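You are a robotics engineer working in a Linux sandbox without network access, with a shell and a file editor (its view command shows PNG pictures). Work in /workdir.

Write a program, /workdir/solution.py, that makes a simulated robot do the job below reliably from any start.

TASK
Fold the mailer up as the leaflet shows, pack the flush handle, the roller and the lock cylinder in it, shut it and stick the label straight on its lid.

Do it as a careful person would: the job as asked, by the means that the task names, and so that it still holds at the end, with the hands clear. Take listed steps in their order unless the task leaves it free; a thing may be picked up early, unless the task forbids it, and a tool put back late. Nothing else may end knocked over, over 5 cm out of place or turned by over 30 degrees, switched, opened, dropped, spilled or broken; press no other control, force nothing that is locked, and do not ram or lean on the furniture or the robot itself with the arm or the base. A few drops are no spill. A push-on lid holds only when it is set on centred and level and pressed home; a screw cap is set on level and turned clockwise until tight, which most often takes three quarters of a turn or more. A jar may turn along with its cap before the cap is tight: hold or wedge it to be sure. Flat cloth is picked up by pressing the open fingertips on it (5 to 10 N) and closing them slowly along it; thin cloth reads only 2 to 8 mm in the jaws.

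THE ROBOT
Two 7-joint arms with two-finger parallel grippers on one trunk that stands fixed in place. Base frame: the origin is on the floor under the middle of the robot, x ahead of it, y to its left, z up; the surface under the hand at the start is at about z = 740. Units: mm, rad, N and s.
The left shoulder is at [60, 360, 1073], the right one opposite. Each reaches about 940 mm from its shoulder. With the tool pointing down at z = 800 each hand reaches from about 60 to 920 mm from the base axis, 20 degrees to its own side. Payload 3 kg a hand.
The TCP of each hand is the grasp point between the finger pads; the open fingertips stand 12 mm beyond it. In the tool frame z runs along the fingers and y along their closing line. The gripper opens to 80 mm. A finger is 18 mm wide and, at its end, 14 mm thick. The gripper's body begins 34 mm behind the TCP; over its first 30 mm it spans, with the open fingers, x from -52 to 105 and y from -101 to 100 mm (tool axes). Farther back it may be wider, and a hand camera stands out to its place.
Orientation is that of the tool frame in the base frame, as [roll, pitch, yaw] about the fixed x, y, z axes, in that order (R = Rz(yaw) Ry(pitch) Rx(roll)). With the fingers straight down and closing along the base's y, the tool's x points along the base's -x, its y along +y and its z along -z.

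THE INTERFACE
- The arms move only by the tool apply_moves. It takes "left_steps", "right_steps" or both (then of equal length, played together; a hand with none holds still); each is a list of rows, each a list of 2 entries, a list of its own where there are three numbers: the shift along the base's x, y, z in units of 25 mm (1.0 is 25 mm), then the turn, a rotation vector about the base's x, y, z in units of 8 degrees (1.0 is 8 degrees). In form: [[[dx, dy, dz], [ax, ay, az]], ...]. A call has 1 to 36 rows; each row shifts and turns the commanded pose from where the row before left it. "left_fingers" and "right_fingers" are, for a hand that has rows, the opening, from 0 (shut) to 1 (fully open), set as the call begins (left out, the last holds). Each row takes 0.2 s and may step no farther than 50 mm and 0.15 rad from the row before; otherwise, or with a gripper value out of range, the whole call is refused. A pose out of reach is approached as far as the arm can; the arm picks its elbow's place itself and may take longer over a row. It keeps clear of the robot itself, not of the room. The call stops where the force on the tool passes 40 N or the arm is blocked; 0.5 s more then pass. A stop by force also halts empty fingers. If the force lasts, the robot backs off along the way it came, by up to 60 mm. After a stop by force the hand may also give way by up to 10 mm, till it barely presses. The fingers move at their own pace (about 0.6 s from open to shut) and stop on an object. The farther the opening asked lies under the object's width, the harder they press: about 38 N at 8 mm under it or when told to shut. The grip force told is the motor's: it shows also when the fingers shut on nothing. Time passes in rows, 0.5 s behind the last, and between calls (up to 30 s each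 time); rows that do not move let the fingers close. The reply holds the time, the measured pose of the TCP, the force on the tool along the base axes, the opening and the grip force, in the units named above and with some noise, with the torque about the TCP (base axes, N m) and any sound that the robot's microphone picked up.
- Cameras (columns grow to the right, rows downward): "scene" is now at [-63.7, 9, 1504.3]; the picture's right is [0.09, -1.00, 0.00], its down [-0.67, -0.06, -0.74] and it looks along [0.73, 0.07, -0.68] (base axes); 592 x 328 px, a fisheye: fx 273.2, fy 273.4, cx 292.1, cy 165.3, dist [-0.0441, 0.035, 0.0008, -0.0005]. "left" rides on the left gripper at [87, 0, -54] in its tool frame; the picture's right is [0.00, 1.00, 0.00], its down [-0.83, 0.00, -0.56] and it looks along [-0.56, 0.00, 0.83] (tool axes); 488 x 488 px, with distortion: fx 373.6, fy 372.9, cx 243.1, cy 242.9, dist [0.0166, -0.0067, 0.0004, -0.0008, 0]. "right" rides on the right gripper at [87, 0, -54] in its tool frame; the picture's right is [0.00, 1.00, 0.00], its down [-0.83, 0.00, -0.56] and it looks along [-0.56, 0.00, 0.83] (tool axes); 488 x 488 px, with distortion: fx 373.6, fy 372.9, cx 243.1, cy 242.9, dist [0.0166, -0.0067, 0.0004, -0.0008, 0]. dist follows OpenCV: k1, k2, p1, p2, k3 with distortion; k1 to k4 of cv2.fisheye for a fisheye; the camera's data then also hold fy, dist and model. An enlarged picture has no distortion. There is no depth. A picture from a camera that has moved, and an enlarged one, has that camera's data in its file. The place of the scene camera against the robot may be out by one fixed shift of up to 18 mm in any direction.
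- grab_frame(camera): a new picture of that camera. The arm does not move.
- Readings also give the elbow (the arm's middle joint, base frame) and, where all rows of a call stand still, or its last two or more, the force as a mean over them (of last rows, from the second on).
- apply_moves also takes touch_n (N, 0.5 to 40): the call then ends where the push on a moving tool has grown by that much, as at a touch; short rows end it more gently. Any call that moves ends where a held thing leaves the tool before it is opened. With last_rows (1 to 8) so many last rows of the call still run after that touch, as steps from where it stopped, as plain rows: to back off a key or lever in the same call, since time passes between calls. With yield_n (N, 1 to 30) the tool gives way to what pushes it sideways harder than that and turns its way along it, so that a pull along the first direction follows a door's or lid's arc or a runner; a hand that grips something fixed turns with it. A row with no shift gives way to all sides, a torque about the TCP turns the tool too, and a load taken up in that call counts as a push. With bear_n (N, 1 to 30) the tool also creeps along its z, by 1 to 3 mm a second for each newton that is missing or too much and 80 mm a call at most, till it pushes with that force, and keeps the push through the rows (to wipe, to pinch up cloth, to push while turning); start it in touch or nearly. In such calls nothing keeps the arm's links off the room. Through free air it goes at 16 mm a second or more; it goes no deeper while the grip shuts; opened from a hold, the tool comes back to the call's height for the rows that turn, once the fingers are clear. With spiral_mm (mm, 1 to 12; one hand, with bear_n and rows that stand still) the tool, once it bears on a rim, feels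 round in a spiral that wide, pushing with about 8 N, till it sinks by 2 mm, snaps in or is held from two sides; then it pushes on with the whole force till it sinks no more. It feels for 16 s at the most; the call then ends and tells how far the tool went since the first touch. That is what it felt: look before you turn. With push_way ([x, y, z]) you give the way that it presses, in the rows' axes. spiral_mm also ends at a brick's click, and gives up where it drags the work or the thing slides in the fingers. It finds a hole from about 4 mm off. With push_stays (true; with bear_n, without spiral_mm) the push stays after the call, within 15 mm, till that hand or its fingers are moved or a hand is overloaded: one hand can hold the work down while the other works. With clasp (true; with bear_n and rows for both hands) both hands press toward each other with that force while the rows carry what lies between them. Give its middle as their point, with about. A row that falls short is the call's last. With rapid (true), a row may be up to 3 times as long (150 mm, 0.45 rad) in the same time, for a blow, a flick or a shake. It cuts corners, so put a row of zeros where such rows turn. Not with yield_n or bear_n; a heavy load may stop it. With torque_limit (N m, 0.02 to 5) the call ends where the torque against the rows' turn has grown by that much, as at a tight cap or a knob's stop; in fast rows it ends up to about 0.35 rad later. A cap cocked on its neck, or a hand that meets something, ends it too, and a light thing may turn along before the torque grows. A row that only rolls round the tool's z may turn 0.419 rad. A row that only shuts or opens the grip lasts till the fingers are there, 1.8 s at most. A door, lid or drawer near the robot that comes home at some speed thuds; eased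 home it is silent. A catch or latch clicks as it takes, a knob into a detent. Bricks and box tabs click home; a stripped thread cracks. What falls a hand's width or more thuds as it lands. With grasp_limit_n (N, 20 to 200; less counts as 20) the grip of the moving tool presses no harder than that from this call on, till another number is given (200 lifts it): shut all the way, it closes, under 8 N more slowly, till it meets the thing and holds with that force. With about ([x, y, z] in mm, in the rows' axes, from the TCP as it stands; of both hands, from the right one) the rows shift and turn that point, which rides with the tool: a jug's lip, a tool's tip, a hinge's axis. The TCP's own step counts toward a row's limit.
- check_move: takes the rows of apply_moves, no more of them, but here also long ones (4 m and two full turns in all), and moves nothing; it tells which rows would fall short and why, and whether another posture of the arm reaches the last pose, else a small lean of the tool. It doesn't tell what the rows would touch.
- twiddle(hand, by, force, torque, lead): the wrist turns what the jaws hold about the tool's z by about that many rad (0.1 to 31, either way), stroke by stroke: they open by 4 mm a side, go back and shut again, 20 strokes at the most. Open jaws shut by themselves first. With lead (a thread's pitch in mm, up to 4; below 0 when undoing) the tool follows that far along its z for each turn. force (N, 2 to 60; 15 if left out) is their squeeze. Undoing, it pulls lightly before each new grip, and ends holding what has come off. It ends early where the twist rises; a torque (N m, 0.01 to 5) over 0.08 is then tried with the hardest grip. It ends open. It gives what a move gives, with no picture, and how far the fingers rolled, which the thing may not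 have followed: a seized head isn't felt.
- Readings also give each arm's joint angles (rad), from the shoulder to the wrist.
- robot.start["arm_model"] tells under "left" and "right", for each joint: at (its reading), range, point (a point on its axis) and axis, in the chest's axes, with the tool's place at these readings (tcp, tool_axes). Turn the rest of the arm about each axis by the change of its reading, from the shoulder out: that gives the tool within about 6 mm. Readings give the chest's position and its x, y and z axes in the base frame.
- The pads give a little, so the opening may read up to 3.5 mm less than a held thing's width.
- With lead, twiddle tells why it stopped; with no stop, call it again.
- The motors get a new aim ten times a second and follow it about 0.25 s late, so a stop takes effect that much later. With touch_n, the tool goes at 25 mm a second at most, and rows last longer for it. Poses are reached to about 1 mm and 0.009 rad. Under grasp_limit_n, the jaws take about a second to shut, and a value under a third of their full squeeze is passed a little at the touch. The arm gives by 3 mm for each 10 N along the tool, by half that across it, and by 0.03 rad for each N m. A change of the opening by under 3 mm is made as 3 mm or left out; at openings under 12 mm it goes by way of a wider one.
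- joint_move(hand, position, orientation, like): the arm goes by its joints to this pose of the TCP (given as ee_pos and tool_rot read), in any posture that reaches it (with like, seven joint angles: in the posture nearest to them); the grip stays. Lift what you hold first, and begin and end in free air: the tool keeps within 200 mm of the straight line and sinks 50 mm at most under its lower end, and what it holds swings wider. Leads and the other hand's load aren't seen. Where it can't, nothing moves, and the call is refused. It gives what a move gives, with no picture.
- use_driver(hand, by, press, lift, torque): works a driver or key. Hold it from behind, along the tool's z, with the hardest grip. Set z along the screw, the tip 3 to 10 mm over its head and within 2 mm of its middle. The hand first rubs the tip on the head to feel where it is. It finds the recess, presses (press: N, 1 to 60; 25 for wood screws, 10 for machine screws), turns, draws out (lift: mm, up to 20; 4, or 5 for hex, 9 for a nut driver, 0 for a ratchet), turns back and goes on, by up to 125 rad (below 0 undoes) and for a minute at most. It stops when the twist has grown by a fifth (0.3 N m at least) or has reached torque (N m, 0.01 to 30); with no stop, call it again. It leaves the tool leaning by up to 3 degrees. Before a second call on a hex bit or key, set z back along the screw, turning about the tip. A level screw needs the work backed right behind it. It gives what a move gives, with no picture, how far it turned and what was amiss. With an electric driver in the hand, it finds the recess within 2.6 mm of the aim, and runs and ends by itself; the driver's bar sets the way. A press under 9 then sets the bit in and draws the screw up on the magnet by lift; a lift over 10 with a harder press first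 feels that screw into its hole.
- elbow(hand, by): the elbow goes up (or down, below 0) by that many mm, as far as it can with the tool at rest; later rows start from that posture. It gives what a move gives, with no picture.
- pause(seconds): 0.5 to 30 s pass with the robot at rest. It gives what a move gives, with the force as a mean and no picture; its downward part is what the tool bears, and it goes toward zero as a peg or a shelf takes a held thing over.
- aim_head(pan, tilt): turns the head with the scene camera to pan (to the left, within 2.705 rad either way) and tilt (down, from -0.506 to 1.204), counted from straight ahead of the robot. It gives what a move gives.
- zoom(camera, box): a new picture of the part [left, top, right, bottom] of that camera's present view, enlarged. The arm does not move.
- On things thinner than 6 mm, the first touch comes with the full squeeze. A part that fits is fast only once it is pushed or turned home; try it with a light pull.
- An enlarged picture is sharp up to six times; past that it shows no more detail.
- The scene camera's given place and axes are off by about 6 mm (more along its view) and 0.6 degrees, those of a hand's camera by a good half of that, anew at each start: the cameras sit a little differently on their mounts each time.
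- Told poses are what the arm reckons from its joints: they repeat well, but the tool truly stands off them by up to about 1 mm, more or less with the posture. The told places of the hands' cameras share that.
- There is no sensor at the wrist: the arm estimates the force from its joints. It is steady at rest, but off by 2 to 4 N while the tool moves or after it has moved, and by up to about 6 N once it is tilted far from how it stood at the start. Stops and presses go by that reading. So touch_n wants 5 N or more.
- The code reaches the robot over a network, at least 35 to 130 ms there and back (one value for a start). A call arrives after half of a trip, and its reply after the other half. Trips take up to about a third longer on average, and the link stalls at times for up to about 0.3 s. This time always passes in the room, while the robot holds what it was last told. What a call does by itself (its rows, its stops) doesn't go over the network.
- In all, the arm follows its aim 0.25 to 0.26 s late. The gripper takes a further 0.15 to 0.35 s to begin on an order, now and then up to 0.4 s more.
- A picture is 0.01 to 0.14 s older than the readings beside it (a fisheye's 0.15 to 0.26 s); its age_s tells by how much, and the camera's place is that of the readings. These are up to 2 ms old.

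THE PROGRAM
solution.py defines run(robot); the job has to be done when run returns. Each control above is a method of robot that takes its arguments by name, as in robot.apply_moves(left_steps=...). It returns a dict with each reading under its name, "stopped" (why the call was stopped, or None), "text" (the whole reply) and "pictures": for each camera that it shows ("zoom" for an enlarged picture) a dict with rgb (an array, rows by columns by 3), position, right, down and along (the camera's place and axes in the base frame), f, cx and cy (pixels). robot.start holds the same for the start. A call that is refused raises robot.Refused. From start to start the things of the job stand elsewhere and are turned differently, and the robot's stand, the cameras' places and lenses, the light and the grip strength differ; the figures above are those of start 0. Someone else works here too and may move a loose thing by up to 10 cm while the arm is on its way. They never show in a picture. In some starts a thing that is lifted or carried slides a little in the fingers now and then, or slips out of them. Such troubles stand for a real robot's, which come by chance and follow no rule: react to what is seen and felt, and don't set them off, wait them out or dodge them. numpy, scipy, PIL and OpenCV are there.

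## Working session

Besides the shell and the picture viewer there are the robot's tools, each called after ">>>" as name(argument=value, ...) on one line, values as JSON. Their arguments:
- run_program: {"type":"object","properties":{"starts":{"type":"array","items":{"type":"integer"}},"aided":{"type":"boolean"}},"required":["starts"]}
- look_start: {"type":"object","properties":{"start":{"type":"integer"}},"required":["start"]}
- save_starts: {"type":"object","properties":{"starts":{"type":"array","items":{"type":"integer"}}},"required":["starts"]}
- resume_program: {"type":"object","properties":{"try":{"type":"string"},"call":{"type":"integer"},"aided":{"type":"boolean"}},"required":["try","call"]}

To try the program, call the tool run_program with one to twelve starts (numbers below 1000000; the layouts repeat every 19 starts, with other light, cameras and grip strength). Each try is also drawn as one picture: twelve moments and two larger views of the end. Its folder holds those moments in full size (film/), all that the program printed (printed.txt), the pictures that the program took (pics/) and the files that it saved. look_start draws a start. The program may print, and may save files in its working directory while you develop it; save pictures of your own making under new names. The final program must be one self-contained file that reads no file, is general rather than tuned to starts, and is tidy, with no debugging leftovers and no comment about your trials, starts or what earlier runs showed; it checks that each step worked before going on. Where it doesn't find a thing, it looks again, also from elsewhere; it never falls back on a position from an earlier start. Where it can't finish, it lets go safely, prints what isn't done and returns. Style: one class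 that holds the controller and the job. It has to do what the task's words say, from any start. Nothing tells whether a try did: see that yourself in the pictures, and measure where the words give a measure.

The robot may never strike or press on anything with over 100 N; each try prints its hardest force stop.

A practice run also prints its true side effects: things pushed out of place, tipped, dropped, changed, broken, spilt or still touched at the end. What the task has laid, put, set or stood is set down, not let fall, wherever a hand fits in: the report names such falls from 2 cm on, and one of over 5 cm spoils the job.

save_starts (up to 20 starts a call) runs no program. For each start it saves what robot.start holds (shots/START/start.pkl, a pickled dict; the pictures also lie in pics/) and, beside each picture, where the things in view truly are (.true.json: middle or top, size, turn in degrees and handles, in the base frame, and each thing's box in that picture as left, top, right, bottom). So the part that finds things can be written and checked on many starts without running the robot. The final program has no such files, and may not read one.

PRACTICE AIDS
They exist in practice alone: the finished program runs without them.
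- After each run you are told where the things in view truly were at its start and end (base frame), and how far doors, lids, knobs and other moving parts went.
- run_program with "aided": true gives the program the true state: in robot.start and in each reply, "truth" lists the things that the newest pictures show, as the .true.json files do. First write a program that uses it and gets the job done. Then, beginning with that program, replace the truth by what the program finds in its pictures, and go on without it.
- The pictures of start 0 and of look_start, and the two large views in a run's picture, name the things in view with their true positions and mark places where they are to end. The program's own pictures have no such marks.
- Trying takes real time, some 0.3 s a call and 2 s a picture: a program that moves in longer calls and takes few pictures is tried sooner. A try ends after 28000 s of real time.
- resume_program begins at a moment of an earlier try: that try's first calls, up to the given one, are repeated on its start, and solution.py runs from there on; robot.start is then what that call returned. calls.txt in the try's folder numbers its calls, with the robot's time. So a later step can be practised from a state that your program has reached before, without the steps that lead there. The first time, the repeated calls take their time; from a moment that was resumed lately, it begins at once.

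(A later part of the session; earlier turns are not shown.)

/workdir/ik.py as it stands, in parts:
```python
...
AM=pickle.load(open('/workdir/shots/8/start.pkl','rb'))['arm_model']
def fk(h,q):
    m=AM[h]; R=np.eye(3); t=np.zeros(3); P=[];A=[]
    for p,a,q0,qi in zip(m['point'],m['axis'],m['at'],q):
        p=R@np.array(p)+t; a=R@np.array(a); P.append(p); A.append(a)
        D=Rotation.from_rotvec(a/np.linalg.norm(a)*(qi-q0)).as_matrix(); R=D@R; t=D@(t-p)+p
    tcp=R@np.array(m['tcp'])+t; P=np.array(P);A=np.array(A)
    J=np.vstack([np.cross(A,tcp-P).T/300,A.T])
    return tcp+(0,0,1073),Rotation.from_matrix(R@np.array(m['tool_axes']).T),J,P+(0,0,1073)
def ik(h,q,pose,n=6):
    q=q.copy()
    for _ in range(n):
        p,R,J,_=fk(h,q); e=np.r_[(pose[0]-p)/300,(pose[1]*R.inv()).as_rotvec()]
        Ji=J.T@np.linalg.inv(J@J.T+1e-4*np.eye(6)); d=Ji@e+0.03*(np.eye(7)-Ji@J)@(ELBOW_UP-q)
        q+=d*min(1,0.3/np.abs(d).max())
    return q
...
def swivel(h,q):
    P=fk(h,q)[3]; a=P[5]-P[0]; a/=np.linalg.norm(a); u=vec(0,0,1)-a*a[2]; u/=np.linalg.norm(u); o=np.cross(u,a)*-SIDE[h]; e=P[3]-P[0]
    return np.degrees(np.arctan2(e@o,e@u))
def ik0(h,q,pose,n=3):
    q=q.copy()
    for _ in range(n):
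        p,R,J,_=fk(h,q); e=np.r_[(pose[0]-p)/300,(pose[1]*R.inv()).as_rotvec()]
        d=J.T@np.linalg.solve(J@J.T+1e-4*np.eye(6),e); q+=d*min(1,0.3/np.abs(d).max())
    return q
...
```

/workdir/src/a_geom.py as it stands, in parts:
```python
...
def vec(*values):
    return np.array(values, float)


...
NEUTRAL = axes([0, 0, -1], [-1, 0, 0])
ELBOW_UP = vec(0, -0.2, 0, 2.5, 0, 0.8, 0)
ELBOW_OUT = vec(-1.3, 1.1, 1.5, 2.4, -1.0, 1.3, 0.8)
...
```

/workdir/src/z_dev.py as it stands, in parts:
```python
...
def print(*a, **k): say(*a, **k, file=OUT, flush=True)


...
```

```bash
cd /workdir; cat off.py mock.py t2.py; nproc; free -g; ls runs | tail -12
```

```text
# offline harness
import json,pickle,glob,time,sys
exec(open('/workdir/src/a_geom.py').read())
np.set_printoptions(precision=2,suppress=True,linewidth=200)
exec(''.join(open(f).read() for f in sorted(glob.glob('/workdir/src/[b-g]_*.py'))))
class Off(MailerJob):
    def __init__(s): s.work_in(0,0,-90)
from dev import load
def measured(s,h): return np.array(s.reading[h+'_ee_pos']), Rotation.from_euler('xyz',s.reading[h+'_tool_rot'])
Off.measured=measured
def new(reading=None):
    o=Off(); o.reading=reading; o.table_tint={}; o.table_light={}; o.items={}
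    o.state={'x':450.,'y':0.,'yaw':-90.,**{n:0. for n in CREASES},**{(c,i):0. for c in ('scene',)+HANDS for i in range(6)}}
    return o
def shot(k):
    st=pickle.load(open(f'/workdir/shots/{k}/start.pkl','rb')); o=new(st)
    T={}
    for c in ('left','right','scene'): T.update({t['name']:t for t in json.load(open(f'/workdir/shots/{k}/pics/000_{c}.true.json'))['things']})
    return o,T
def overlay(o,v):
    im=v['rgb'][:,:,::-1].copy(); cam=o.corrected(v); F=panel_frames(o.state)
    im[v['hidden']]=(im[v['hidden']]*0.6).astype(np.uint8)
    for n in PANELS:
        p,d=project(cam,panel_points(F,n,PANELS[n][3]))
        if d.min()>10: cv2.polylines(im,[np.round(p*16).astype(np.int32)],True,(255,80,0),1,cv2.LINE_AA,4)
    return im
# kinematic mock that only catches code errors: python3 mock.py
import os,pickle,json,sys
os.makedirs('/tmp/mock',exist_ok=True); os.chdir('/tmp/mock')
exec(open('/workdir/solution.py').read())
class Mock:
    class Refused(Exception): pass
    def __init__(s):
        s.start=pickle.load(open('/workdir/shots/8/start.pkl','rb')); s.r={k:v for k,v in s.start.items() if k not in('pictures','truth')}; s.r.update(stopped=None,text='heard: click')
        if CHECKPOINT:
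            d=pickle.loads(zlib.decompress(base64.b64decode(CHECKPOINT)))
            for h in HANDS: s.r[h+'_ee_pos']=d['aim'][h][0]; s.r[h+'_tool_rot']=d['aim'][h][1].as_euler('xyz')
            s.start={**s.start,**s.r}
        s.job=None; s.things={'flush handle':vec(630,128,62),'roller':vec(360,135,61),'lock cylinder':vec(544,58,-77)}; s.label=vec(609,-498,-80)
    def pose(s,h): return np.array(s.r[h+'_ee_pos']),Rotation.from_euler('xyz',s.r[h+'_tool_rot'])
    def apply_moves(s,**k):
        for h in HANDS:
            p,R=s.pose(h)
            assert len(k.get(h+'_steps',[]))<=36
            for d,a in k.get(h+'_steps',[]):
                assert np.linalg.norm(d)<=2.001 and np.linalg.norm(a)*8<=8.6,(d,a)
                p=p+25*np.array(d); R=Rotation.from_rotvec(8*np.array(a),degrees=True)*R
            s.r[h+'_ee_pos']=p; s.r[h+'_tool_rot']=R.as_euler('xyz')
            if h+'_fingers' in k:
                assert 0<=k[h+'_fingers']<=1
                f=[x for x in traceback.extract_stack() if x.name=='pick']
                s.r[h+'_opening']=max(80*k[h+'_fingers'],GRIPS[sys._getframe(0).f_back and s.name()][0] if f else 2.5)
        return dict(s.r)
    def name(s):
        f=sys._getframe()
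        while f.f_code.co_name!='pick': f=f.f_back
        return f.f_locals['name']
    def aim_head(s,**k): return dict(s.r)
    pause=joint_move=elbow=aim_head
    def check_move(s,**k): return {'text':''}
    def render(s,c):
        f=sys._getframe()
        while not any(isinstance(v,MailerJob) for v in f.f_locals.values()): f=f.f_back
        j=[v for v in f.f_locals.values() if isinstance(v,MailerJob)][0]; c={**c,'axes':np.stack([c['right'],c['down'],c['along']],1)}; im=np.full(c['rgb'].shape,60,np.uint8)
        def poly(P,col):
            p,d=project(c,P)
            if d.min()>5: cv2.fillConvexPoly(im,cv2.convexHull(np.round(np.clip(p,-1e4,1e4)*16).astype(np.int32)),col,cv2.LINE_AA,4)
        for x in range(270,950,40):
            for y in range(-800,280,40): poly(corners((x,y,740),(x+41,y+41,740)),(160,147,125))
        st=dict(j.state) if hasattr(j,'views') or 'work' in j.__dict__ else {**j.state,'x':393,'y':-132,'yaw':-101}
        F=panel_frames(st)
        for n in PANELS: poly(panel_points(F,n,PANELS[n][3],1),(176,143,106))
        for n,col in zip(ITEMS,((30,30,30),(225,110,45),(200,160,50))):
            x,y,z=ITEMS[n]; poly(j.placed(corners((-x/2,-y/2,0),(x/2,y/2,z)),j.items.get(n,s.things[n])),col)
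        poly(j.placed(corners((-60,-21,0),(60,97,74)),s.label),(50,52,58)); poly(j.placed(corners((-38,-45,75),(38,45,75)),s.label),(235,230,230)); poly(j.placed(corners((-38,31,75),(38,45,75)),s.label),(60,60,150))
        c['rgb']=im; return c
    def grab_frame(s,camera):
        c=dict(s.start['pictures'][camera])
        if camera!='scene':
            p,R=s.pose(camera); c.update(position=p+R.apply([87,0,-54]),right=R.apply([0,1,0]),down=R.apply([-.829,0,-.559]),along=R.apply([-.559,0,.829]))
        return {'pictures':{camera:s.render(c)}}
    def zoom(s,camera,box):
        c=dict(s.start['pictures'][camera]); c.pop('dist'); c.pop('model'); c.pop('fy')
        b=(np.array(box).reshape(2,2)-(c['cx'],c['cy']))/c['f']; t=np.tan(np.linalg.norm(b,axis=1))/np.linalg.norm(b,axis=1); b=b*t[:,None]
        f=592/(b[1]-b[0]).max(); m=b.mean(0); c.update(f=f,cx=296-f*m[0],cy=296-f*m[1],rgb=np.zeros((592,592,3),np.uint8))
        return {'pictures':{'zoom':s.render(c)}}
run(Mock())
exec(open('/workdir/ik.py').read())
import sys
def load(f):
    out=[]; F=open(f,'rb')
    while True:
        try: out.append(pickle.load(F))
        except EOFError: return out
C=load('/workdir/runs/088_start12/calls.pkl')
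AM=pickle.load(open('/workdir/shots/12/start.pkl','rb'))['arm_model']
print(C[8][3]['left_finger_force'],C[8][3]['right_finger_force'])
for (n0,_,_,a),(n,name,k,b) in zip(C,C[1:]):
    if n<147: continue
    for h in HANDS:
        q=np.array(a[h+'_joint angles']); q1=np.array(b[h+'_joint angles'])
        if name!='apply_moves':
            if k['hand']==h: print(n,name,h[0],'sw %.0f -> %.0f'%(swivel(h,q),swivel(h,q1)),q1.round(1), '%.1fs'%(b['time']-a['time']))
            continue
        p,R=fk(h,q)[:2]; s0=swivel(h,q)
        for d,r in k[h+'_steps']:
            for _ in range(3):
                p=p+25*np.array(d)/3; R=Rotation.from_rotvec(8*np.array(r)/3,degrees=True)*R; q=ik0(h,q,(p,R),2)
        nv=np.linalg.svd(fk(h,q)[2])[2][-1]
        print(n,h[0],len(k[h+'_steps']),'sw %.0f -> true %.0f pred %.0f'%(s0,swivel(h,q1),swivel(h,q)),q1.round(1),'dq',(q1-q).round(2), '%.1fs'%(b['time']-a['time']))
2
               total        used        free      shared  buff/cache   available
Mem:               3           0           3           0           0           3
Swap:              0           0           0
081_start8
082_start8
083_start8
084_start8
085_start8
086_start8
087_start0
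087_start1
087_start12
087_start2
087_start3
088_start12
```

```bash
cd /workdir && cat runs/088_start12/log.txt; ls runs/088_start12; for s in 12 0 1 2 3; do echo == $s; cat runs/087_start$s/printed.txt | cut -c1-260 | tail -40; done
```

```text
rock_forward @101 t=192
  [104] m l p[-175.   60.   69.] e[ 0.4 -0.5 -0.8] F[ 3. -2.  0.] o36.0 | r p[175.  60.  69.] e[-0.7 -0.9 -0.6] F[-1. -1. -1.] o35.7  [105]  true: [-1.2  0.5] -102.0 0 Rtop=6
  [106] m l p[-176.   25.   42.] e[-0.5  0.4 -0.2] F[ 3. -1. -0.] o36.0 | r p[176.  25.  42.] e[ 0.3 -0.4  0.4] F[ 0.  1. -1.] o35.7  [107]  true: [-1.2  0.5] -102.0 0 
  [108] m l p[-174.   26.   42.] e[1.3 0.5 0.2] F[ 7. -1.  0.] o2.7 | r p[175.  25.  43.] e[-0.8 -0.3  0.8] F[-4.  1. -3.] o2.8  [109]  true: [-0.2  0.7] -102.0 0 Ltop=7 Linner=82
  [110] m l p[-174.   26.   45.] e[ 1.7  0.5 -0.6] F[ 7. -2.  0.] o2.7 | r p[175.  25.  46.] e[-0.9 -0.4 -0.2] F[-4.  3. -2.] o2.8  [111]  true: [ 1.  -0.1] -102.0 0 
  [112] m l p[-180.   -6.   46.] e[1.5 0.7 0.4] F[ 6. -1.  0.] o2.7 | r p[161.  64.  46.] e[-0.7 -0.   0.2] F[-3.  0. -1.] o2.8  [113]  true: [-5.1  4.8] -90.0 0 
  [114] r l p[-174.   16.   56.] e[ 1.8 -0.4  0.6] F[ 6. -2.  0.] o2.7 | r p[175.  17.  55.] e[-0.2  0.4  0. ] F[-6.  1. -2.] o2.8  [115]  true: [ 1. -2.] -90.0 10 Louter=-4 Linner=86 Router=-4 Rinner=87
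      z 755.0 T [-0.06, 0.08, -0.08] [0.29, 0.07, 0.08]
  [116] r l p[-174.   10.   73.] e[1.8 0.4 1. ] F[ 5. -1.  1.] o2.7 | r p[174.  10.  73.] e[-1.5  0.7  1.1] F[-5.  2.  2.] o2.8  [117]  true: [ 1. -1.] -90.0 24 Louter=-9 Linner=91 Router=-10 Rinner=92
      z 775.0 T [-0.06, 0.1, -0.12] [0.2, 0.32, 0.04]
  [118] r l p[-173.   16.   85.] e[ 2.4 -0.3  0.9] F[ 7. -2.  2.] o2.7 | r p[174.  16.  86.] e[-1.3  0.1  1.3] F[-6.  0.  0.] o2.8  [119]  true: [ 1. 10.] -90.0 31 
      z 787.0 T [-0.2, 0.2, -0.06] [0.1, 0.44, 0.19]
  [120] r l p[-173.   20.   92.] e[ 2.1 -0.4  0.9] F[ 4. -2.  2.] o2.7 | r p[174.  20.  92.] e[-1.3  0.1  1. ] F[-6.  2.  3.] o2.8  [121]  true: [ 1. 17.] -90.0 35 
      z 794.0 T [-0.2, 0.05, -0.05] [0.03, 0.53, 0.07]
  [122] r l p[-173.   23.   93.] e[ 2.1 -0.4  1.3] F[ 3. -2.  1.] o2.7 | r p[174.  24.  92.] e[-1.2  0.3  0.9] F[-6.  0.  2.] o2.8  [123]  true: [ 1. 21.] -90.0 35 
      z 794.0 T [-0.37, -0.11, -0.22] [0.02, 0.4, 0.27]
  [125] r l p[-174.    1.   90.] e[1.9 0.6 3.8] F[2. 1. 7.] o2.8 | r p[174.   2.  89.] e[-1.3  1.6  3.3] F[-3.  4.  8.] o2.8  [126]  true: [ 1. 11.] -90.0 50 Louter=-7 Ltop=5 Router=-7 Rtop=4
      z 790.0 T [-0.27, -0.21, -0.1] [0.11, 0.31, 0.18]
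  [127] r l p[-174.   24.   92.] e[1.5 0.7 0.4] F[ 3. -2. -1.] o2.8 | r p[175.  25.  92.] e[-0.6  1.3  0.6] F[-4.  1. -0.] o2.8  [128]  true: [ 1. 28.] -90.0 34 Louter=0 Linner=84 Router=0 Rinner=84
      z 784.0 T [-0.29, -0.36, 0.0] [-0.01, 0.17, 0.08]
  [129] r l p[-174.   20.   92.] e[1.7 0.1 0.6] F[ 3. -1. -1.] o2.8 | r p[175.  21.  91.] e[-0.5  0.9  0.3] F[-4. -0. -1.] o2.8  [130]  true: [ 1. 12.] -90.0 19 
      z 784.0 T [-0.16, -0.15, 0.04] [0.11, 0.12, 0.14]
  [131] r l p[-174.   16.   85.] e[1.5 0.2 0.3] F[ 6. -1.  0.] o2.8 | r p[175.  16.  85.] e[-0.8  0.2  0.6] F[-4.  0. -2.] o2.8  [132]  true: [-0. -4.] -90.0 5 
      z 781.0 T [-0.1, -0.1, 0.09] [0.32, 0.16, 0.2]
  [133] r l p[-174.    9.   72.] e[1.4 0.1 0.1] F[ 5. -2.  0.] o2.8 | r p[175.   9.  73.] e[-0.7  0.1  0.6] F[-3.  1. -2.] o2.8  [134]  true: [  1. -22.] -90.0 11 
      z 776.0 T [0.03, -0.14, 0.12] [0.45, 0.08, 0.01]
  [135] r l p[-174.   17.   56.] e[1.4 0.4 0.5] F[ 7. -4.  1.] o2.8 | r p[175.  17.  56.] e[-0.3  0.7  0.7] F[-4. -0.  0.] o2.8  [136]  true: [  1. -19.] -90.0 25 Louter=-5 Linner=87 Router=-5 Rinner=88
      z 774.0 T [-0.01, -0.27, 0.08] [0.23, -0.17, -0.13]
  [137] r l p[-174.   25.   50.] e[ 1.9 -0.2  8.5] F[ 5. -9. 26.] o2.8 | r p[174.  24.  50.] e[-1.9 -0.6  8.1] F[-3. -5. 25.] o2.8  [138]  true: [ -0. -12.] -90.0 35 Louter=-8 Ltop=-15 Linner=112 Router=-8 Rtop=-14 Rinner=111
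      z 780.0 T [0.08, -0.19, -0.07] [0.29, -0.11, -0.05]
  [139] lag l p[-173.   26.   52.] e[ 2.2  1.3 10.2] F[ 3. -4. -0.] o29.8 | r p[174.  26.  52.] e[-1.5  1.5  9.8] F[-2.  1. -0.] o29.8
  [139] m l p[-173.   26.   52.] e[ 2.2  1.3 10.2] F[ 3. -4. -0.] o29.8 | r p[174.  26.  52.] e[-1.5  1.5  9.8] F[-2.  1. -0.] o29.8  [140]  true: [  1. -17.] -90.0 8 Louter=0 Ltop=-2 Linner=92 Router=0 Rtop=-2 Rinner=92
  [141] m l p[-176.   26.  112.] e[-0.7  0.8  0.1] F[ 3. -2.  0.] o29.8 | r p[176.  25. 112.] e[1.  0.5 0.3] F[-1.  0. -1.] o29.8  [142]  true: [  1. -17.] -90.0 8 
  [143] m   [144]  true: [  1. -17.] -90.0 8 
  [147] look moved[-17.  -1.   0.] err[0.3 0.7 0.2] tilt8 Ltop=-2(+9) Rtop=-2(+9) Rinner=92(-8)
end @147 t=250
  q air [ 0.2 -0.1  0.1  2.7  0.3  0.2 -0.2] el[ 117  342 1394] F2 | [ 0.  -0.1  0.   2.4  0.4  1.3 -0.2] el[ 119 -357 1394] F1 t255.2
  q air [ 0.1 -0.   0.1  2.4  0.1  0.8 -0.1] el[ 126  340 1392] F1 | [ 0.2 -0.3  0.1  2.6  0.3  1.1 -1.1] el[  54 -353 1399] F2 t257.6
  q air [ 0.  -0.1  0.1  2.4  0.1  1.1  1.2] el[ 124  351 1393] F3 | [ 0.2 -0.6  0.1  3.   0.5  0.6 -1.1] el[ -49 -376 1380] F1 t260.3
  q air [0.1 0.  0.1 2.3 0.4 1.2 1. ] el[ 142  340 1388] F4 | [ 0.  -0.4  0.2  2.7  0.4  0.9 -0.7] el[  -1 -349 1394] F1 t261.7
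  q air [ 0.1 -0.2  0.2  2.6  0.1  0.5  1. ] el[  82  339 1398] F1 | [ 0.2 -0.7  0.3  3.   0.8  0.6 -0.2] el[ -74 -360 1371] F0 t263.6
  q air [ 0.5 -0.6 -0.2  3.   0.4  0.6 -0.5] el[ -39  438 1374] F3 | [-0.2 -0.4  0.6  2.8  0.4  0.4  0.1] el[  20 -305 1392] F1 t266.1
  q elbow [ 0.5 -0.6 -0.2  3.   0.4  0.6 -0.5] el[ -39  437 1375] F3 | [-0.7 -0.7  1.2  2.7  1.   0.7 -0.3] el[ -24 -178 1331] F0 t267.7
  [157] e l p[-220.  -39.  234.] e[ 0.6 -0.7 -0.9] F[-1. -3. -1.] o29.8 | r p[213.  68. 247.] e[-0.2 -0.6  0.3] F[-0.  0. -0.] o29.8
  q elbow [ 0.5 -0.6 -0.2  3.   0.4  0.6 -0.5] el[ -39  437 1375] F2 | [-0.6 -0.5  1.   2.7  0.8  0.5 -0.2] el[  -6 -231 1366] F0 t268.8
  [158] e l p[-219.  -39.  234.] e[ 1.  -0.6 -0.9] F[-0. -3. -1.] o29.8 | r p[213.  68. 246.] e[-0.2 -0.5  0.1] F[ 0. -0. -1.] o29.8
  q air [-0.2 -0.1  0.2  2.4  0.3  1.3  1. ] el[ 119  352 1394] F4 | [-0.1  0.   0.2  2.3  0.4  1.2  0.6] el[ 152 -357 1386] F2 t278.3
  q air [-0.  -0.4  0.1  2.6  0.3  1.2 -0.4] el[  23  347 1397] F2 | [-0.  -0.1  0.2  2.5  0.2  1.3  0.3] el[  97 -344 1397] F3 t281.3
  q air [ 0.1 -0.2  0.3  2.7  0.6  0.5 -0.3] el[  74  338 1399] F2 | [-0.1 -0.2  0.2  2.5  0.3  1.1  0.7] el[  91 -348 1398] F0 t282.8
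  q air [-0.2 -0.1  0.3  2.5  0.2  1.2  0.6] el[  95  344 1397] F3 | [-0.  -0.4  0.2  2.8  0.5  0.9 -0.1] el[  12 -347 1396] F1 t285.2
  q air [-0.1 -0.1  0.2  2.4  0.3  1.  -0.3] el[ 124  346 1393] F2 | [ 0.1 -0.2  0.3  2.6  0.3  1.  -0.1] el[  62 -337 1399] F0 t287.5
  q air [-0.2 -0.3  0.3  2.6  0.5  0.7  0.7] el[  58  334 1399] F1 | [-0.1 -0.2  0.3  2.6  0.2  0.8  0.9] el[  83 -336 1398] F3 t290.3
  q elbow [-0.2 -0.3  0.3  2.6  0.5  0.7  0.7] el[  58  334 1399] F1 | [-1.1 -0.7  1.3  2.6  0.9  1.1  0.5] el[  55 -166 1335] F1 t292.4
  [169] e l p[-297.   92.  245.] e[ 0.1 -0.1 -0.6] F[-1. -1. -1.] o29.8 | r p[267.  47. 196.] e[0.8 1.6 0.9] F[ 1.  1. -1.] o29.8
  q elbow [-0.2 -0.3  0.3  2.6  0.5  0.7  0.7] el[  58  334 1399] F1 | [-1.  -0.4  1.2  2.6  0.7  0.9  0.6] el[  64 -231 1373] F1 t293.5
  [170] e l p[-296.   92.  245.] e[ 0.8  0.1 -0.5] F[-1. -1. -1.] o29.8 | r p[267.  47. 196.] e[1.  1.6 0.8] F[0. 0. 1.] o29.8
  q air [-1.5  1.4  1.7  2.5 -1.4  1.2  0.2] el[ 166  662 1135] F3 | [-1.7  1.4  1.8  2.8 -1.5  1.3  0.5] el[  88 -677 1145] F1 t310.0
  q air [-1.9  0.5  2.1  2.8 -0.8  0.5  2.1] el[  91  502 1366] F2 | [-1.3  1.4  1.7  2.3 -1.   1.6 -0.1] el[ 209 -644 1134] F1 t313.9
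  q air [-1.3  0.9  1.6  2.2 -0.6  1.1  0.5] el[ 214  574 1265] F3 | [-1.6  1.3  1.6  2.6 -1.1  1.   1.4] el[ 146 -661 1165] F2 t317.1
  q air [-1.8  0.8  1.9  2.8 -1.3  0.8  0.6] el[  83  587 1307] F2 | [-1.9  1.4  1.9  2.7 -1.   1.3  0.5] el[  44 -679 1140] F1 t319.1
  q air [-1.4  0.8  1.6  2.4 -0.8  1.   0.8] el[ 188  563 1294] F2 | [-1.5  1.3  1.8  2.6 -0.9  1.2  0.8] el[ 153 -656 1175] F1 t320.6
  q air [-1.5  1.1  1.7  2.4 -0.7  1.2  0.1] el[ 152  632 1229] F2 | [-1.3  1.2  1.7  2.4 -1.2  1.1  0.8] el[ 211 -617 1207] F3 t322.3
  q elbow [-1.5  1.1  1.7  2.4 -0.7  1.2  0.1] el[ 152  632 1229] F2 | [-1.3  1.3  1.7  2.4 -1.4  1.2  0.8] el[ 221 -631 1157] F1 t323.4
  [181] e l p[-285.   84.  231.] e[-0.1 -0.7 -0.8] F[ 0. -2. -0.] o29.8 | r p[198. 124. 228.] e[-0.7  0.7  0.1] F[ 1.  1. -1.] o29.8
  q elbow [-1.5  1.1  1.7  2.4 -0.7  1.2  0.1] el[ 152  632 1229] F2 | [-1.3  1.2  1.7  2.4 -1.3  1.1  0.8] el[ 215 -624 1187] F2 t324.4
  [182] e l p[-285.   84.  231.] e[-0.4 -0.7 -0.8] F[ 0. -2. -0.] o29.8 | r p[197. 124. 228.] e[-0.8  0.7 -0. ] F[ 0.  2. -1.] o29.8
calls.pkl
calls.txt
ck_end.pkl
ck_rock_forward.pkl
film
film.png
log.txt
look_147.pkl
pics
printed.txt
solution.py
== 12
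survey @0 t=0
  [15] look moved[0.4 0.8 0.1] err[-0.2 -0.7 -0. ]  
find_things @15 t=28
plan @17 t=28
  edge 228.0 stage [420.   0. 260.] work [420.   0. -90.] 21
clear_way @17 t=28
slide_blank @47 t=68
  [48] look moved[0.2 0.7 0. ] err[-0.3 -0.7 -0. ]  
  [59] look moved[ 1.1  0.2 -1.2] err[ 0.2 -0.7  0.4]  
  [71] look moved[-6.  1. -1.] err[ 0.2 -0.6 -0.3]  
raise_handles @71 t=112
  [85] look moved[-0.2 -4.4  0.3] err[ 0.   0.5 -0.1]  Rinner=92(-1)
  [101] look moved[ 2.   0.5 -0.9] err[-0.7 -1.   0.4]  Ltop=9(+0) Linner=92(-1) Rinner=84(+5)
rock_forward @101 t=192
  [112] lag l p[-173.   25.   52.] e[ 2.5  0.3 10.1] F[ 1. -3. -0.] o29.8 | r p[174.  26.  52.] e[-1.1  1.3  9.5] F[-1.  1. -0.] o29.7
  [117] look moved[-18.  -1.   0.] err[1.2 0.5 0.2] tilt7 Ltop=-2(+9) Rtop=-2(+9) Rinner=92(-8)
raise_back_ears @117 t=244
  [131] look moved[-0.2 -3.5  0.8] err[-1.9  0.9 -0.6] tilt7 
  [147] look moved[0. 1. 0.] err[ 0.2  0.9 -0.4] tilt7 
bend_front_wall @147 t=322
  [160] look moved[-1.2 -0.9  0.4] err[ 9.  -1.1 -0.5] tilt7 
fold_front @160 t=372
  [175] look moved[3. 3. 0.] err[ 2.8 -0.2 -1.1] tilt2 front=83(+1) back=7(-5) Lbe=12(+74) Linner=77(+14)
  [189] look moved[1. 0. 0.] err[ 8.3 -1.1 -0.6] tilt7 
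  [204] look moved[-4. -3.  1.] err[6.4 1.4 0.1] tilt5 front=78(+5) back=7(-6) Rbe=87(-1) Rfe=80(+0) Rinner=78(+13)
fold_sides @204 t=507
  [205] STOP row 17 (left hand): the force on the tool passed  l p[-190.  134.  104.] e[ 210.7   41.9 -124.4] F[ 0. -6.  3.] o35.7 | r p[181.   1.  40.] e[ 0.2  0.1 -0.6] F[-0.  1.  1.] o2.7
TROUBLE stopped in row 17 (left hand): the force on the tool passed its limit at 40 N (the readings are from after the stop); the commanded pose is now the measured one travel:371 < pinch:395 < raise_back_wall:1236 < fold_sides:1306 < script:1647
  [205] end l p[-190.  134.  104.] e[-0.2  0.5 84.6] F[ 0. -6.  3.] o35.7 | r p[181.   1.  40.] e[ 0.2  0.1 -0.6] F[-0.  1.  1.] o2.7
  q [[-0.14, 0.85, 0.18, 1.7, 0.73, 1.78, -0.92], [0.23, 0.29, 0.3, 2.69, 0.9, 0.12, -0.39]]
  [206] end true: [0. 0.] -88.0 5 
== 0
survey @0 t=0
  [15] look moved[-0.6  0.2 -0.1] err[ 0.5 -0.2  0.1]  
find_things @15 t=28
plan @17 t=28
  edge 228.0 stage [430.  40. -90.] work [430. -20. -90.] 13
clear_way @17 t=28
  [19] unreachable left: row 5, 6, 7 (row 5: joint 7 at its end (1 is at the shoulder); short by 32.0 mm and 0.489 rad; another posture
  [38] locate lock cylinder [404.8 247.3  86.3] changed 8 err [ 2.8 -0.7] -9
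  [40] unreachable left: row 5, 6, 7 (row 5: joint 7 at its end (1 is at the shoulder); short by 3.0 mm and 0.401 rad; another posture 
slide_blank @53 t=69
  [54] look moved[-0.5  0.2 -0.1] err[ 0.7 -0.3  0. ]  
  [60] STOP row 8 (left hand): the force on the tool passed i l p[-142. -109.   13.] e[ 29.9 -41.   -0.6] F[-1. -2.  1.] o9.7 | r p[153. 115.  13.] e[-13.7  41.3  -0.2] F[ 3.  1. -0.] o0.0
TROUBLE stopped in row 8 (left hand): the force on the tool passed its limit at 40 N (the readings are from after the stop); the commanded pose is now the measured one slide_blank:1055 < script:1647
  [60] end l p[-142. -109.   13.] e[96.1 57.1 -0.6] F[-1. -2.  1.] o9.7 | r p[153. 115.  13.] e[130.4  22.7  -0.2] F[ 3.  1. -0.] o0.0
  q [[0.62, 0.4, 0.03, 2.63, -0.13, 0.11, 0.65], [-1.79, -0.74, 2.25, 2.45, 1.3, 0.58, 1.06]]
  [61] end true: [9.5 5.2] -98.0 0 
== 1
survey @0 t=0
  [15] look moved[-0.9  0.5  0.3] err[ 0.4 -0.8 -0.3]  
find_things @15 t=28
plan @17 t=28
  edge 228.0 stage [410.  20. -90.] work [410.  20. -90.] 13
clear_way @17 t=28
  [19] unreachable left: row 5, 6, 7 (row 5: joint 7 at its end (1 is at the shoulder); short by 40.0 mm and 0.506 rad; another posture
slide_blank @32 t=48
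  [33] look moved[-0.4  0.8  0.3] err[ 0.4 -0.8 -0.3]  
  [44] look moved[-1. -1. -1.] err[ 0.6 -1.1  0.1]  
raise_handles @44 t=74
  [47] STOP row 4 (left hand): the force on the tool passed i l p[-262.   -0.   12.] e[ -0.4  -0.2 -11.3] F[0. 0. 0.] o19.8 | r p[261.   0.  13.] e[ -1.2   0.2 -10.7] F[ 1. -0.  1.] o20.0
TROUBLE stopped in row 4 (left hand): the force on the tool passed its limit at 40 N (the readings are from after the stop); the commanded pose is now the measured one bend_pair:1103 < raise_handles:1118 < script:1647
  [47] end l p[-262.   -0.   12.] e[-0.6 -0.2 -0.2] F[0. 0. 0.] o19.8 | r p[261.   0.  13.] e[-0.1  0.2  0.1] F[ 1. -0.  1.] o20.0
  q [[-0.11, 0.37, 0.15, 2.72, -0.8, 0.08, 0.82], [0.22, 0.35, 0.03, 2.76, -0.31, 0.04, 0.57]]
  [48] end true: [-1.1 -0.6] -91.0 0 
== 2
bend_front_wall @149 t=317
  [161] look moved[ 0.6 -0.2  0.3] err[ 0.7 -0.3 -0.3]  
fold_front @161 t=362
  [176] look moved[0.3 1.3 0.3] err[ 0.6 -0.1 -0.4]  front=84(+4) Lbe=87(+1) Linner=72(+14)
  [190] look moved[-0.6  0.1  0.4] err[ 0.3 -0.3 -0.2]  
  [205] look moved[-0.3 -1.7  0.2] err[ 1.3 -0.7 -0.4]  Rbe=88(+1) Rfe=80(+0) Rinner=72(+14)
fold_sides @205 t=499
  [215] look moved[0. 0. 0.] err[ 1.6 -0.7 -0.5]  back=24(+0)
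  [240] heard: click, click
  [242] lag l p[-120.   18.   36.] e[1.1 1.4 4. ] F[ 1. -1.  9.] o2.8 | r p[104.  -9.  86.] e[-0.3 -3.1 -9.8] F[ 0. -0. -2.] o24.0
  [243] lag l p[-120.   18.   36.] e[0.9 1.4 4.3] F[ 1. -0.  2.] o29.6 | r p[104.  -8.  86.] e[-0.3 -2.4 -9.8] F[ 1. -0. -2.] o24.0
  [244] lag l p[-125.    9.   91.] e[-0.2  1.6  0. ] F[0. 0. 2.] o29.6 | r p[104.  -8.  86.] e[-0.4 -2.5 -9.8] F[ 0. -0. -2.] o24.0
  [245] lag 
  [247] look moved[-5.  3. -5.] err[ 1.2 -0.4  0.2]  Lfe=79(+1) Rtop=84(+6)
  [272] heard: click, click
  [274] lag l p[-104.   -8.   82.] e[ -0.9  -2.5 -13.2] F[ 2. -1.  1.] o24.0 | r p[ 69. -57.  51.] e[0.8 0.4 1. ] F[-0.  1. -0.] o2.8
  [275] lag l p[-159.  -10.  138.] e[  0.5  -2.3 -11.8] F[ 1.  1. -0.] o24.0 | r p[ 69. -57.  51.] e[0.8 0.4 1. ] F[-0. -0.  1.] o2.8
  [276] lag r p[ 68. -57.  51.] e[-0.1  0.1  0.9] F[-0. -0.  1.] o2.8
  [277] look moved[-1.2  0.4 -0.2] err[ 1.4 -0.8  0.1]  front=90(-1) back=89(+1) Lfe=90(+0) Rfe=90(+0) Router=90(+1) Rinner=96(-6)
fold_flaps @277 t=659
  [288] look moved[0. 0. 0.] err[ 0.7 -1.2  0.4]  lid=-54(+1)
  [296] look moved[-0.7  1.2 -0.4] err[ 0.8 -1.5  0.2]  
  [300] look moved[0. 0. 0.] err[ 0.7 -1.3  0.1]  Louter=90(+1) Ltop=89(+1) Lwing=90(+1)
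  [311] look moved[-0.7  0.3 -0.1] err[ 0.4 -0.3 -0.2]  Lbe=90(+0) Linner=90(+0)
pack_items @314 t=767
  [315] look moved[-0.4  1.3  0.2] err[ 0.1 -1.6  0.1]  Rwing=86(+1)
  [332] look moved[ 0. -1.  0.] err[ 0.1 -0.7  0.1]  
  [349] look moved[-0.1 -1.3 -0.1] err[ 0.6 -0.4  0.3]  
  [355] locate lock cylinder [728.1 140.    0.1] changed 1 err [0.1 6. ] 0
raise_lid @365 t=855
  [366] look moved[-0.6  0.4 -0.3] err[ 1.1 -0.5  0.3]  
  [380] look moved[-1.1  1.5 -0.3] err[ 0.6 -1.6  0.3]  
shut_lid @380 t=892
  [390] look moved[0. 0. 0.] err[ 0.8 -1.3 -0.4]  
stick_label @390 t=925
  [407] ! right hand out of reach, approached as far as the arm can: row 13 (row 13: joint 5, 6 at its end (1 is at the shoulder); short by 23.0 mm and 0.105 rad)
TROUBLE a hand fell short of its way travel:371 < park:377 < lay_label:1496 < stick_label:1507 < script:1647
  [407] end r p[281.  -5. 200.] e[-117.   -42.6  -29.9] F[-1. -0. -0.] o16.0
  q [[-0.44, -0.25, 0.45, 2.61, 0.15, 0.76, -0.1], [-0.72, 0.13, 0.92, 2.31, 2.87, -0.57, -2.24]]
  [408] end true: [1.  0.1] -96.0 0 lid=91 Rwing=89
== 3
survey @0 t=0
  [15] look moved[-0.5  0.8  0.3] err[ 0.9 -0.7 -0.2]  
find_things @15 t=28
TROUBLE the label is not in sight find_things:825 < script:1647
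  [16] end l p[ 292. -274.  230.] e[-0.2  0.3  0. ] F[ 0. -0.  1.] o80.0 | r p[-295.  270.  230.] e[-0.   1.3  0.3] F[-0. -1.  0.] o80.0
  q [[-0.04, -0.23, 0.12, 2.61, 0.04, 0.76, 0.05], [-0.06, -0.19, -0.2, 2.57, -0.06, 0.76, -0.22]]
  [17] end true: [1.1 0.2] 133.0 0 
```

```bash
cd /workdir && ls *.py; ls shots | tr '\n' ' '; grep -l "plan_places" *.py; cat t1.py 2>/dev/null | head -40; ls runs/*/look_*.pkl | wc -l; cat > t3.py <<'E'
exec(open('/workdir/ik.py').read())
for h,q in (('left',[-0.11,0.37,0.15,2.72,-0.8,0.08,0.82]),('right',[0.22,0.35,0.03,2.76,-0.31,0.04,0.57]),('left',[0.62,0.4,0.03,2.63,-0.13,0.11,0.65]),('right',[-1.79,-0.74,2.25,2.45,1.3,0.58,1.06]),('right',[0.23,0.29,0.3,2.69,0.9,0.12,-0.39]),('left',ELBOW_UP),('left',ELBOW_OUT),('left',[0.1,0.4,0.1,2.4,0,0.35,0])):
    p,R,J,P=fk(h,np.array(q,float)); Ji=np.linalg.pinv(J.T)
    print(h,p.round(),np.linalg.svd(J)[1].round(2),'force gain',np.linalg.norm(Ji[:3],axis=0).round(1),'elbow',P[3].round(),'wrist',P[5].round())
print(AM['left'].keys()); print(np.array(AM['left']['range']))
p0=(vec(480,400,970),NEUTRAL)
a=ik0('left',ELBOW_UP.copy(),p0,30)
for sh in (0.25,0.5,0.75,1):
    b=ik0('left',ELBOW_UP+sh*(ELBOW_OUT-ELBOW_UP),p0,30); D=np.array([fk('left',a+(b-a)*t)[0]-p0[0] for t in np.linspace(0,1,11)])
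    print(sh,b,swivel('left',b).round(),D.min(0).round(),D.max(0).round())
E
python3 t3.py
```

```text
build.py
crop.py
dev.py
exp.py
ik.py
lib0.py
lib1.py
mock.py
model.py
mont.py
off.py
opt1.py
solution.py
t.py
t1.py
t2.py
0 1 10 11 12 13 14 15 16 17 18 2 3 4 5 6 7 8 9 solution.py
from model import *
def box(**k):
    A = dict(front=90, back=90)
    for S in 'LR': A.update({S+'outer': 90, S+'top': 90, S+'inner': 90, S+'fe': 90, S+'be': 90})
    A.update(k); return A
if __name__ == '__main__':
    sweep('tuck', [((l, t), box(lid=l, tuck=t), tuck_pose('left', l, t), 3) for l, t in ((0, 0), (-40, 50), (-85, 100), (-90, 112), (-95, 118), (-55, 68))], skip=('tuck',), thr=15)
    for lam in (-55, -35, 0):
      for T, yaw in ((55, 0), (45, 0), (55, -20), (45, -20), (65, 0)):
        sweep('wing %d %d %d' % (lam, T, yaw), [(a, box(lid=lam, tuck=68, Lwing=max(a, 0)), wing_pose('left', lam, a, T, yaw=yaw), 0) for a in range(-15, 151, 15)], skip=('Lwing',), thr=15)
87
left [413. 281. 753.] [2.98 2.6  1.17 0.71 0.6  0.14] force gain [2.  1.2 2.1 0.9 1.5 1.  1.6] elbow [ 251.  369. 1338.] wrist [353. 345. 960.]
right [ 405. -244.  753.] [3.09 2.61 1.01 0.71 0.51 0.19] force gain [1.3 1.2 1.  0.9 0.4 1.  0.8] elbow [ 241. -317. 1342.] wrist [ 332. -290.  960.]
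left [381. 102. 753.] [3.16 2.74 1.09 0.74 0.51 0.24] force gain [0.8 1.1 0.3 1.  0.2 0.9 0.7] elbow [ 221.  242. 1332.] wrist [317. 164. 960.]
right [ 477. -253.  754.] [2.96 2.5  1.54 0.75 0.57 0.33] force gain [1.  0.9 0.9 1.  1.1 0.5 1.1] elbow [ 177. -129. 1271.] wrist [ 407. -201.  961.]
right [ 410. -188.  781.] [2.99 2.67 1.2  0.71 0.57 0.15] force gain [1.1 1.3 1.3 0.9 1.7 1.  1.8] elbow [ 216. -298. 1353.] wrist [ 329. -199.  991.]
left [ 516.  360. 1002.] [2.98 2.6  1.2  0.81 0.53 0.5 ] force gain [0.3 1.  0.4 1.  0.1 0.9 0.6] elbow [  78.  360. 1399.] wrist [ 419.  360. 1205.]
left [463. 259. 879.] [2.59 2.25 1.53 0.86 0.69 0.52] force gain [1.1 0.1 0.9 1.  0.6 0.5 0.6] elbow [ 215.  612. 1211.] wrist [ 472.  341. 1088.]
left [541. 255. 791.] [3.23 2.94 1.21 0.81 0.51 0.33] force gain [0.6 1.  0.1 1.  0.1 0.8 0.6] elbow [ 257.  332. 1332.] wrist [458. 280. 999.]
dict_keys(['at', 'range', 'point', 'axis', 'slides', 'tcp', 'tool_axes'])
[[-2.86  2.86]
 [-1.73  1.73]
 [-2.86  2.86]
 [ 0.1   3.04]
 [-2.86  2.86]
 [-0.58  3.12]
 [-3.65  2.08]]
0.25 [-0.4  -0.23  0.31  2.61  0.1   0.76 -0.17] -4.0 [ 0. -0.  0.] [0. 0. 2.]
0.5 [-0.88 -0.31  0.8   2.6   0.32  0.79 -0.33] -13.0 [ 0. -1. -0.] [ 2. -0. 12.]
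0.75 [-2.    0.65  1.9   2.56 -0.76  0.98  0.46] 36.0 [ -66.  -27. -134.] [ 0. 15.  0.]
1 [-1.82  1.07  1.81  2.51 -1.09  1.3   0.68] 62.0 [-114.  -61. -174.] [ 0. 10.  0.]
```

```bash
cd /workdir && ls runs/087_start1 runs/087_start1/film runs/087_start0/film; tail -5 runs/087_start1/calls.txt | cut -c1-600; tail -4 runs/087_start0/calls.txt | cut -c1-900
```

```text
runs/087_start0/film:
00_0s.png
01_4s.png
02_20s.png
03_28s.png
04_34s.png
05_40s.png
06_51s.png
07_56s.png
08_67s.png
09_76s.png
10_82s.png
11_82s.png

runs/087_start1:
calls.txt
ck_clear_way.pkl
ck_find_things.pkl
ck_plan.pkl
ck_raise_handles.pkl
ck_slide_blank.pkl
ck_survey.pkl
film
film.png
look_015.pkl
look_033.pkl
look_044.pkl
pics
printed.txt
solution.py
survey.pkl

runs/087_start1/film:
00_0s.png
01_4s.png
02_20s.png
03_28s.png
04_29s.png
05_34s.png
06_46s.png
07_52s.png
08_61s.png
09_70s.png
10_83s.png
11_83s.png
44 74.3 s zoom
45 77.6 s apply_moves
46 80.7 s apply_moves
47 82.4 s apply_moves
48 82.5 s grab_frame
58 78.2 s apply_moves
59 79.2 s apply_moves
60 81.4 s apply_moves
61 81.5 s grab_frame
```

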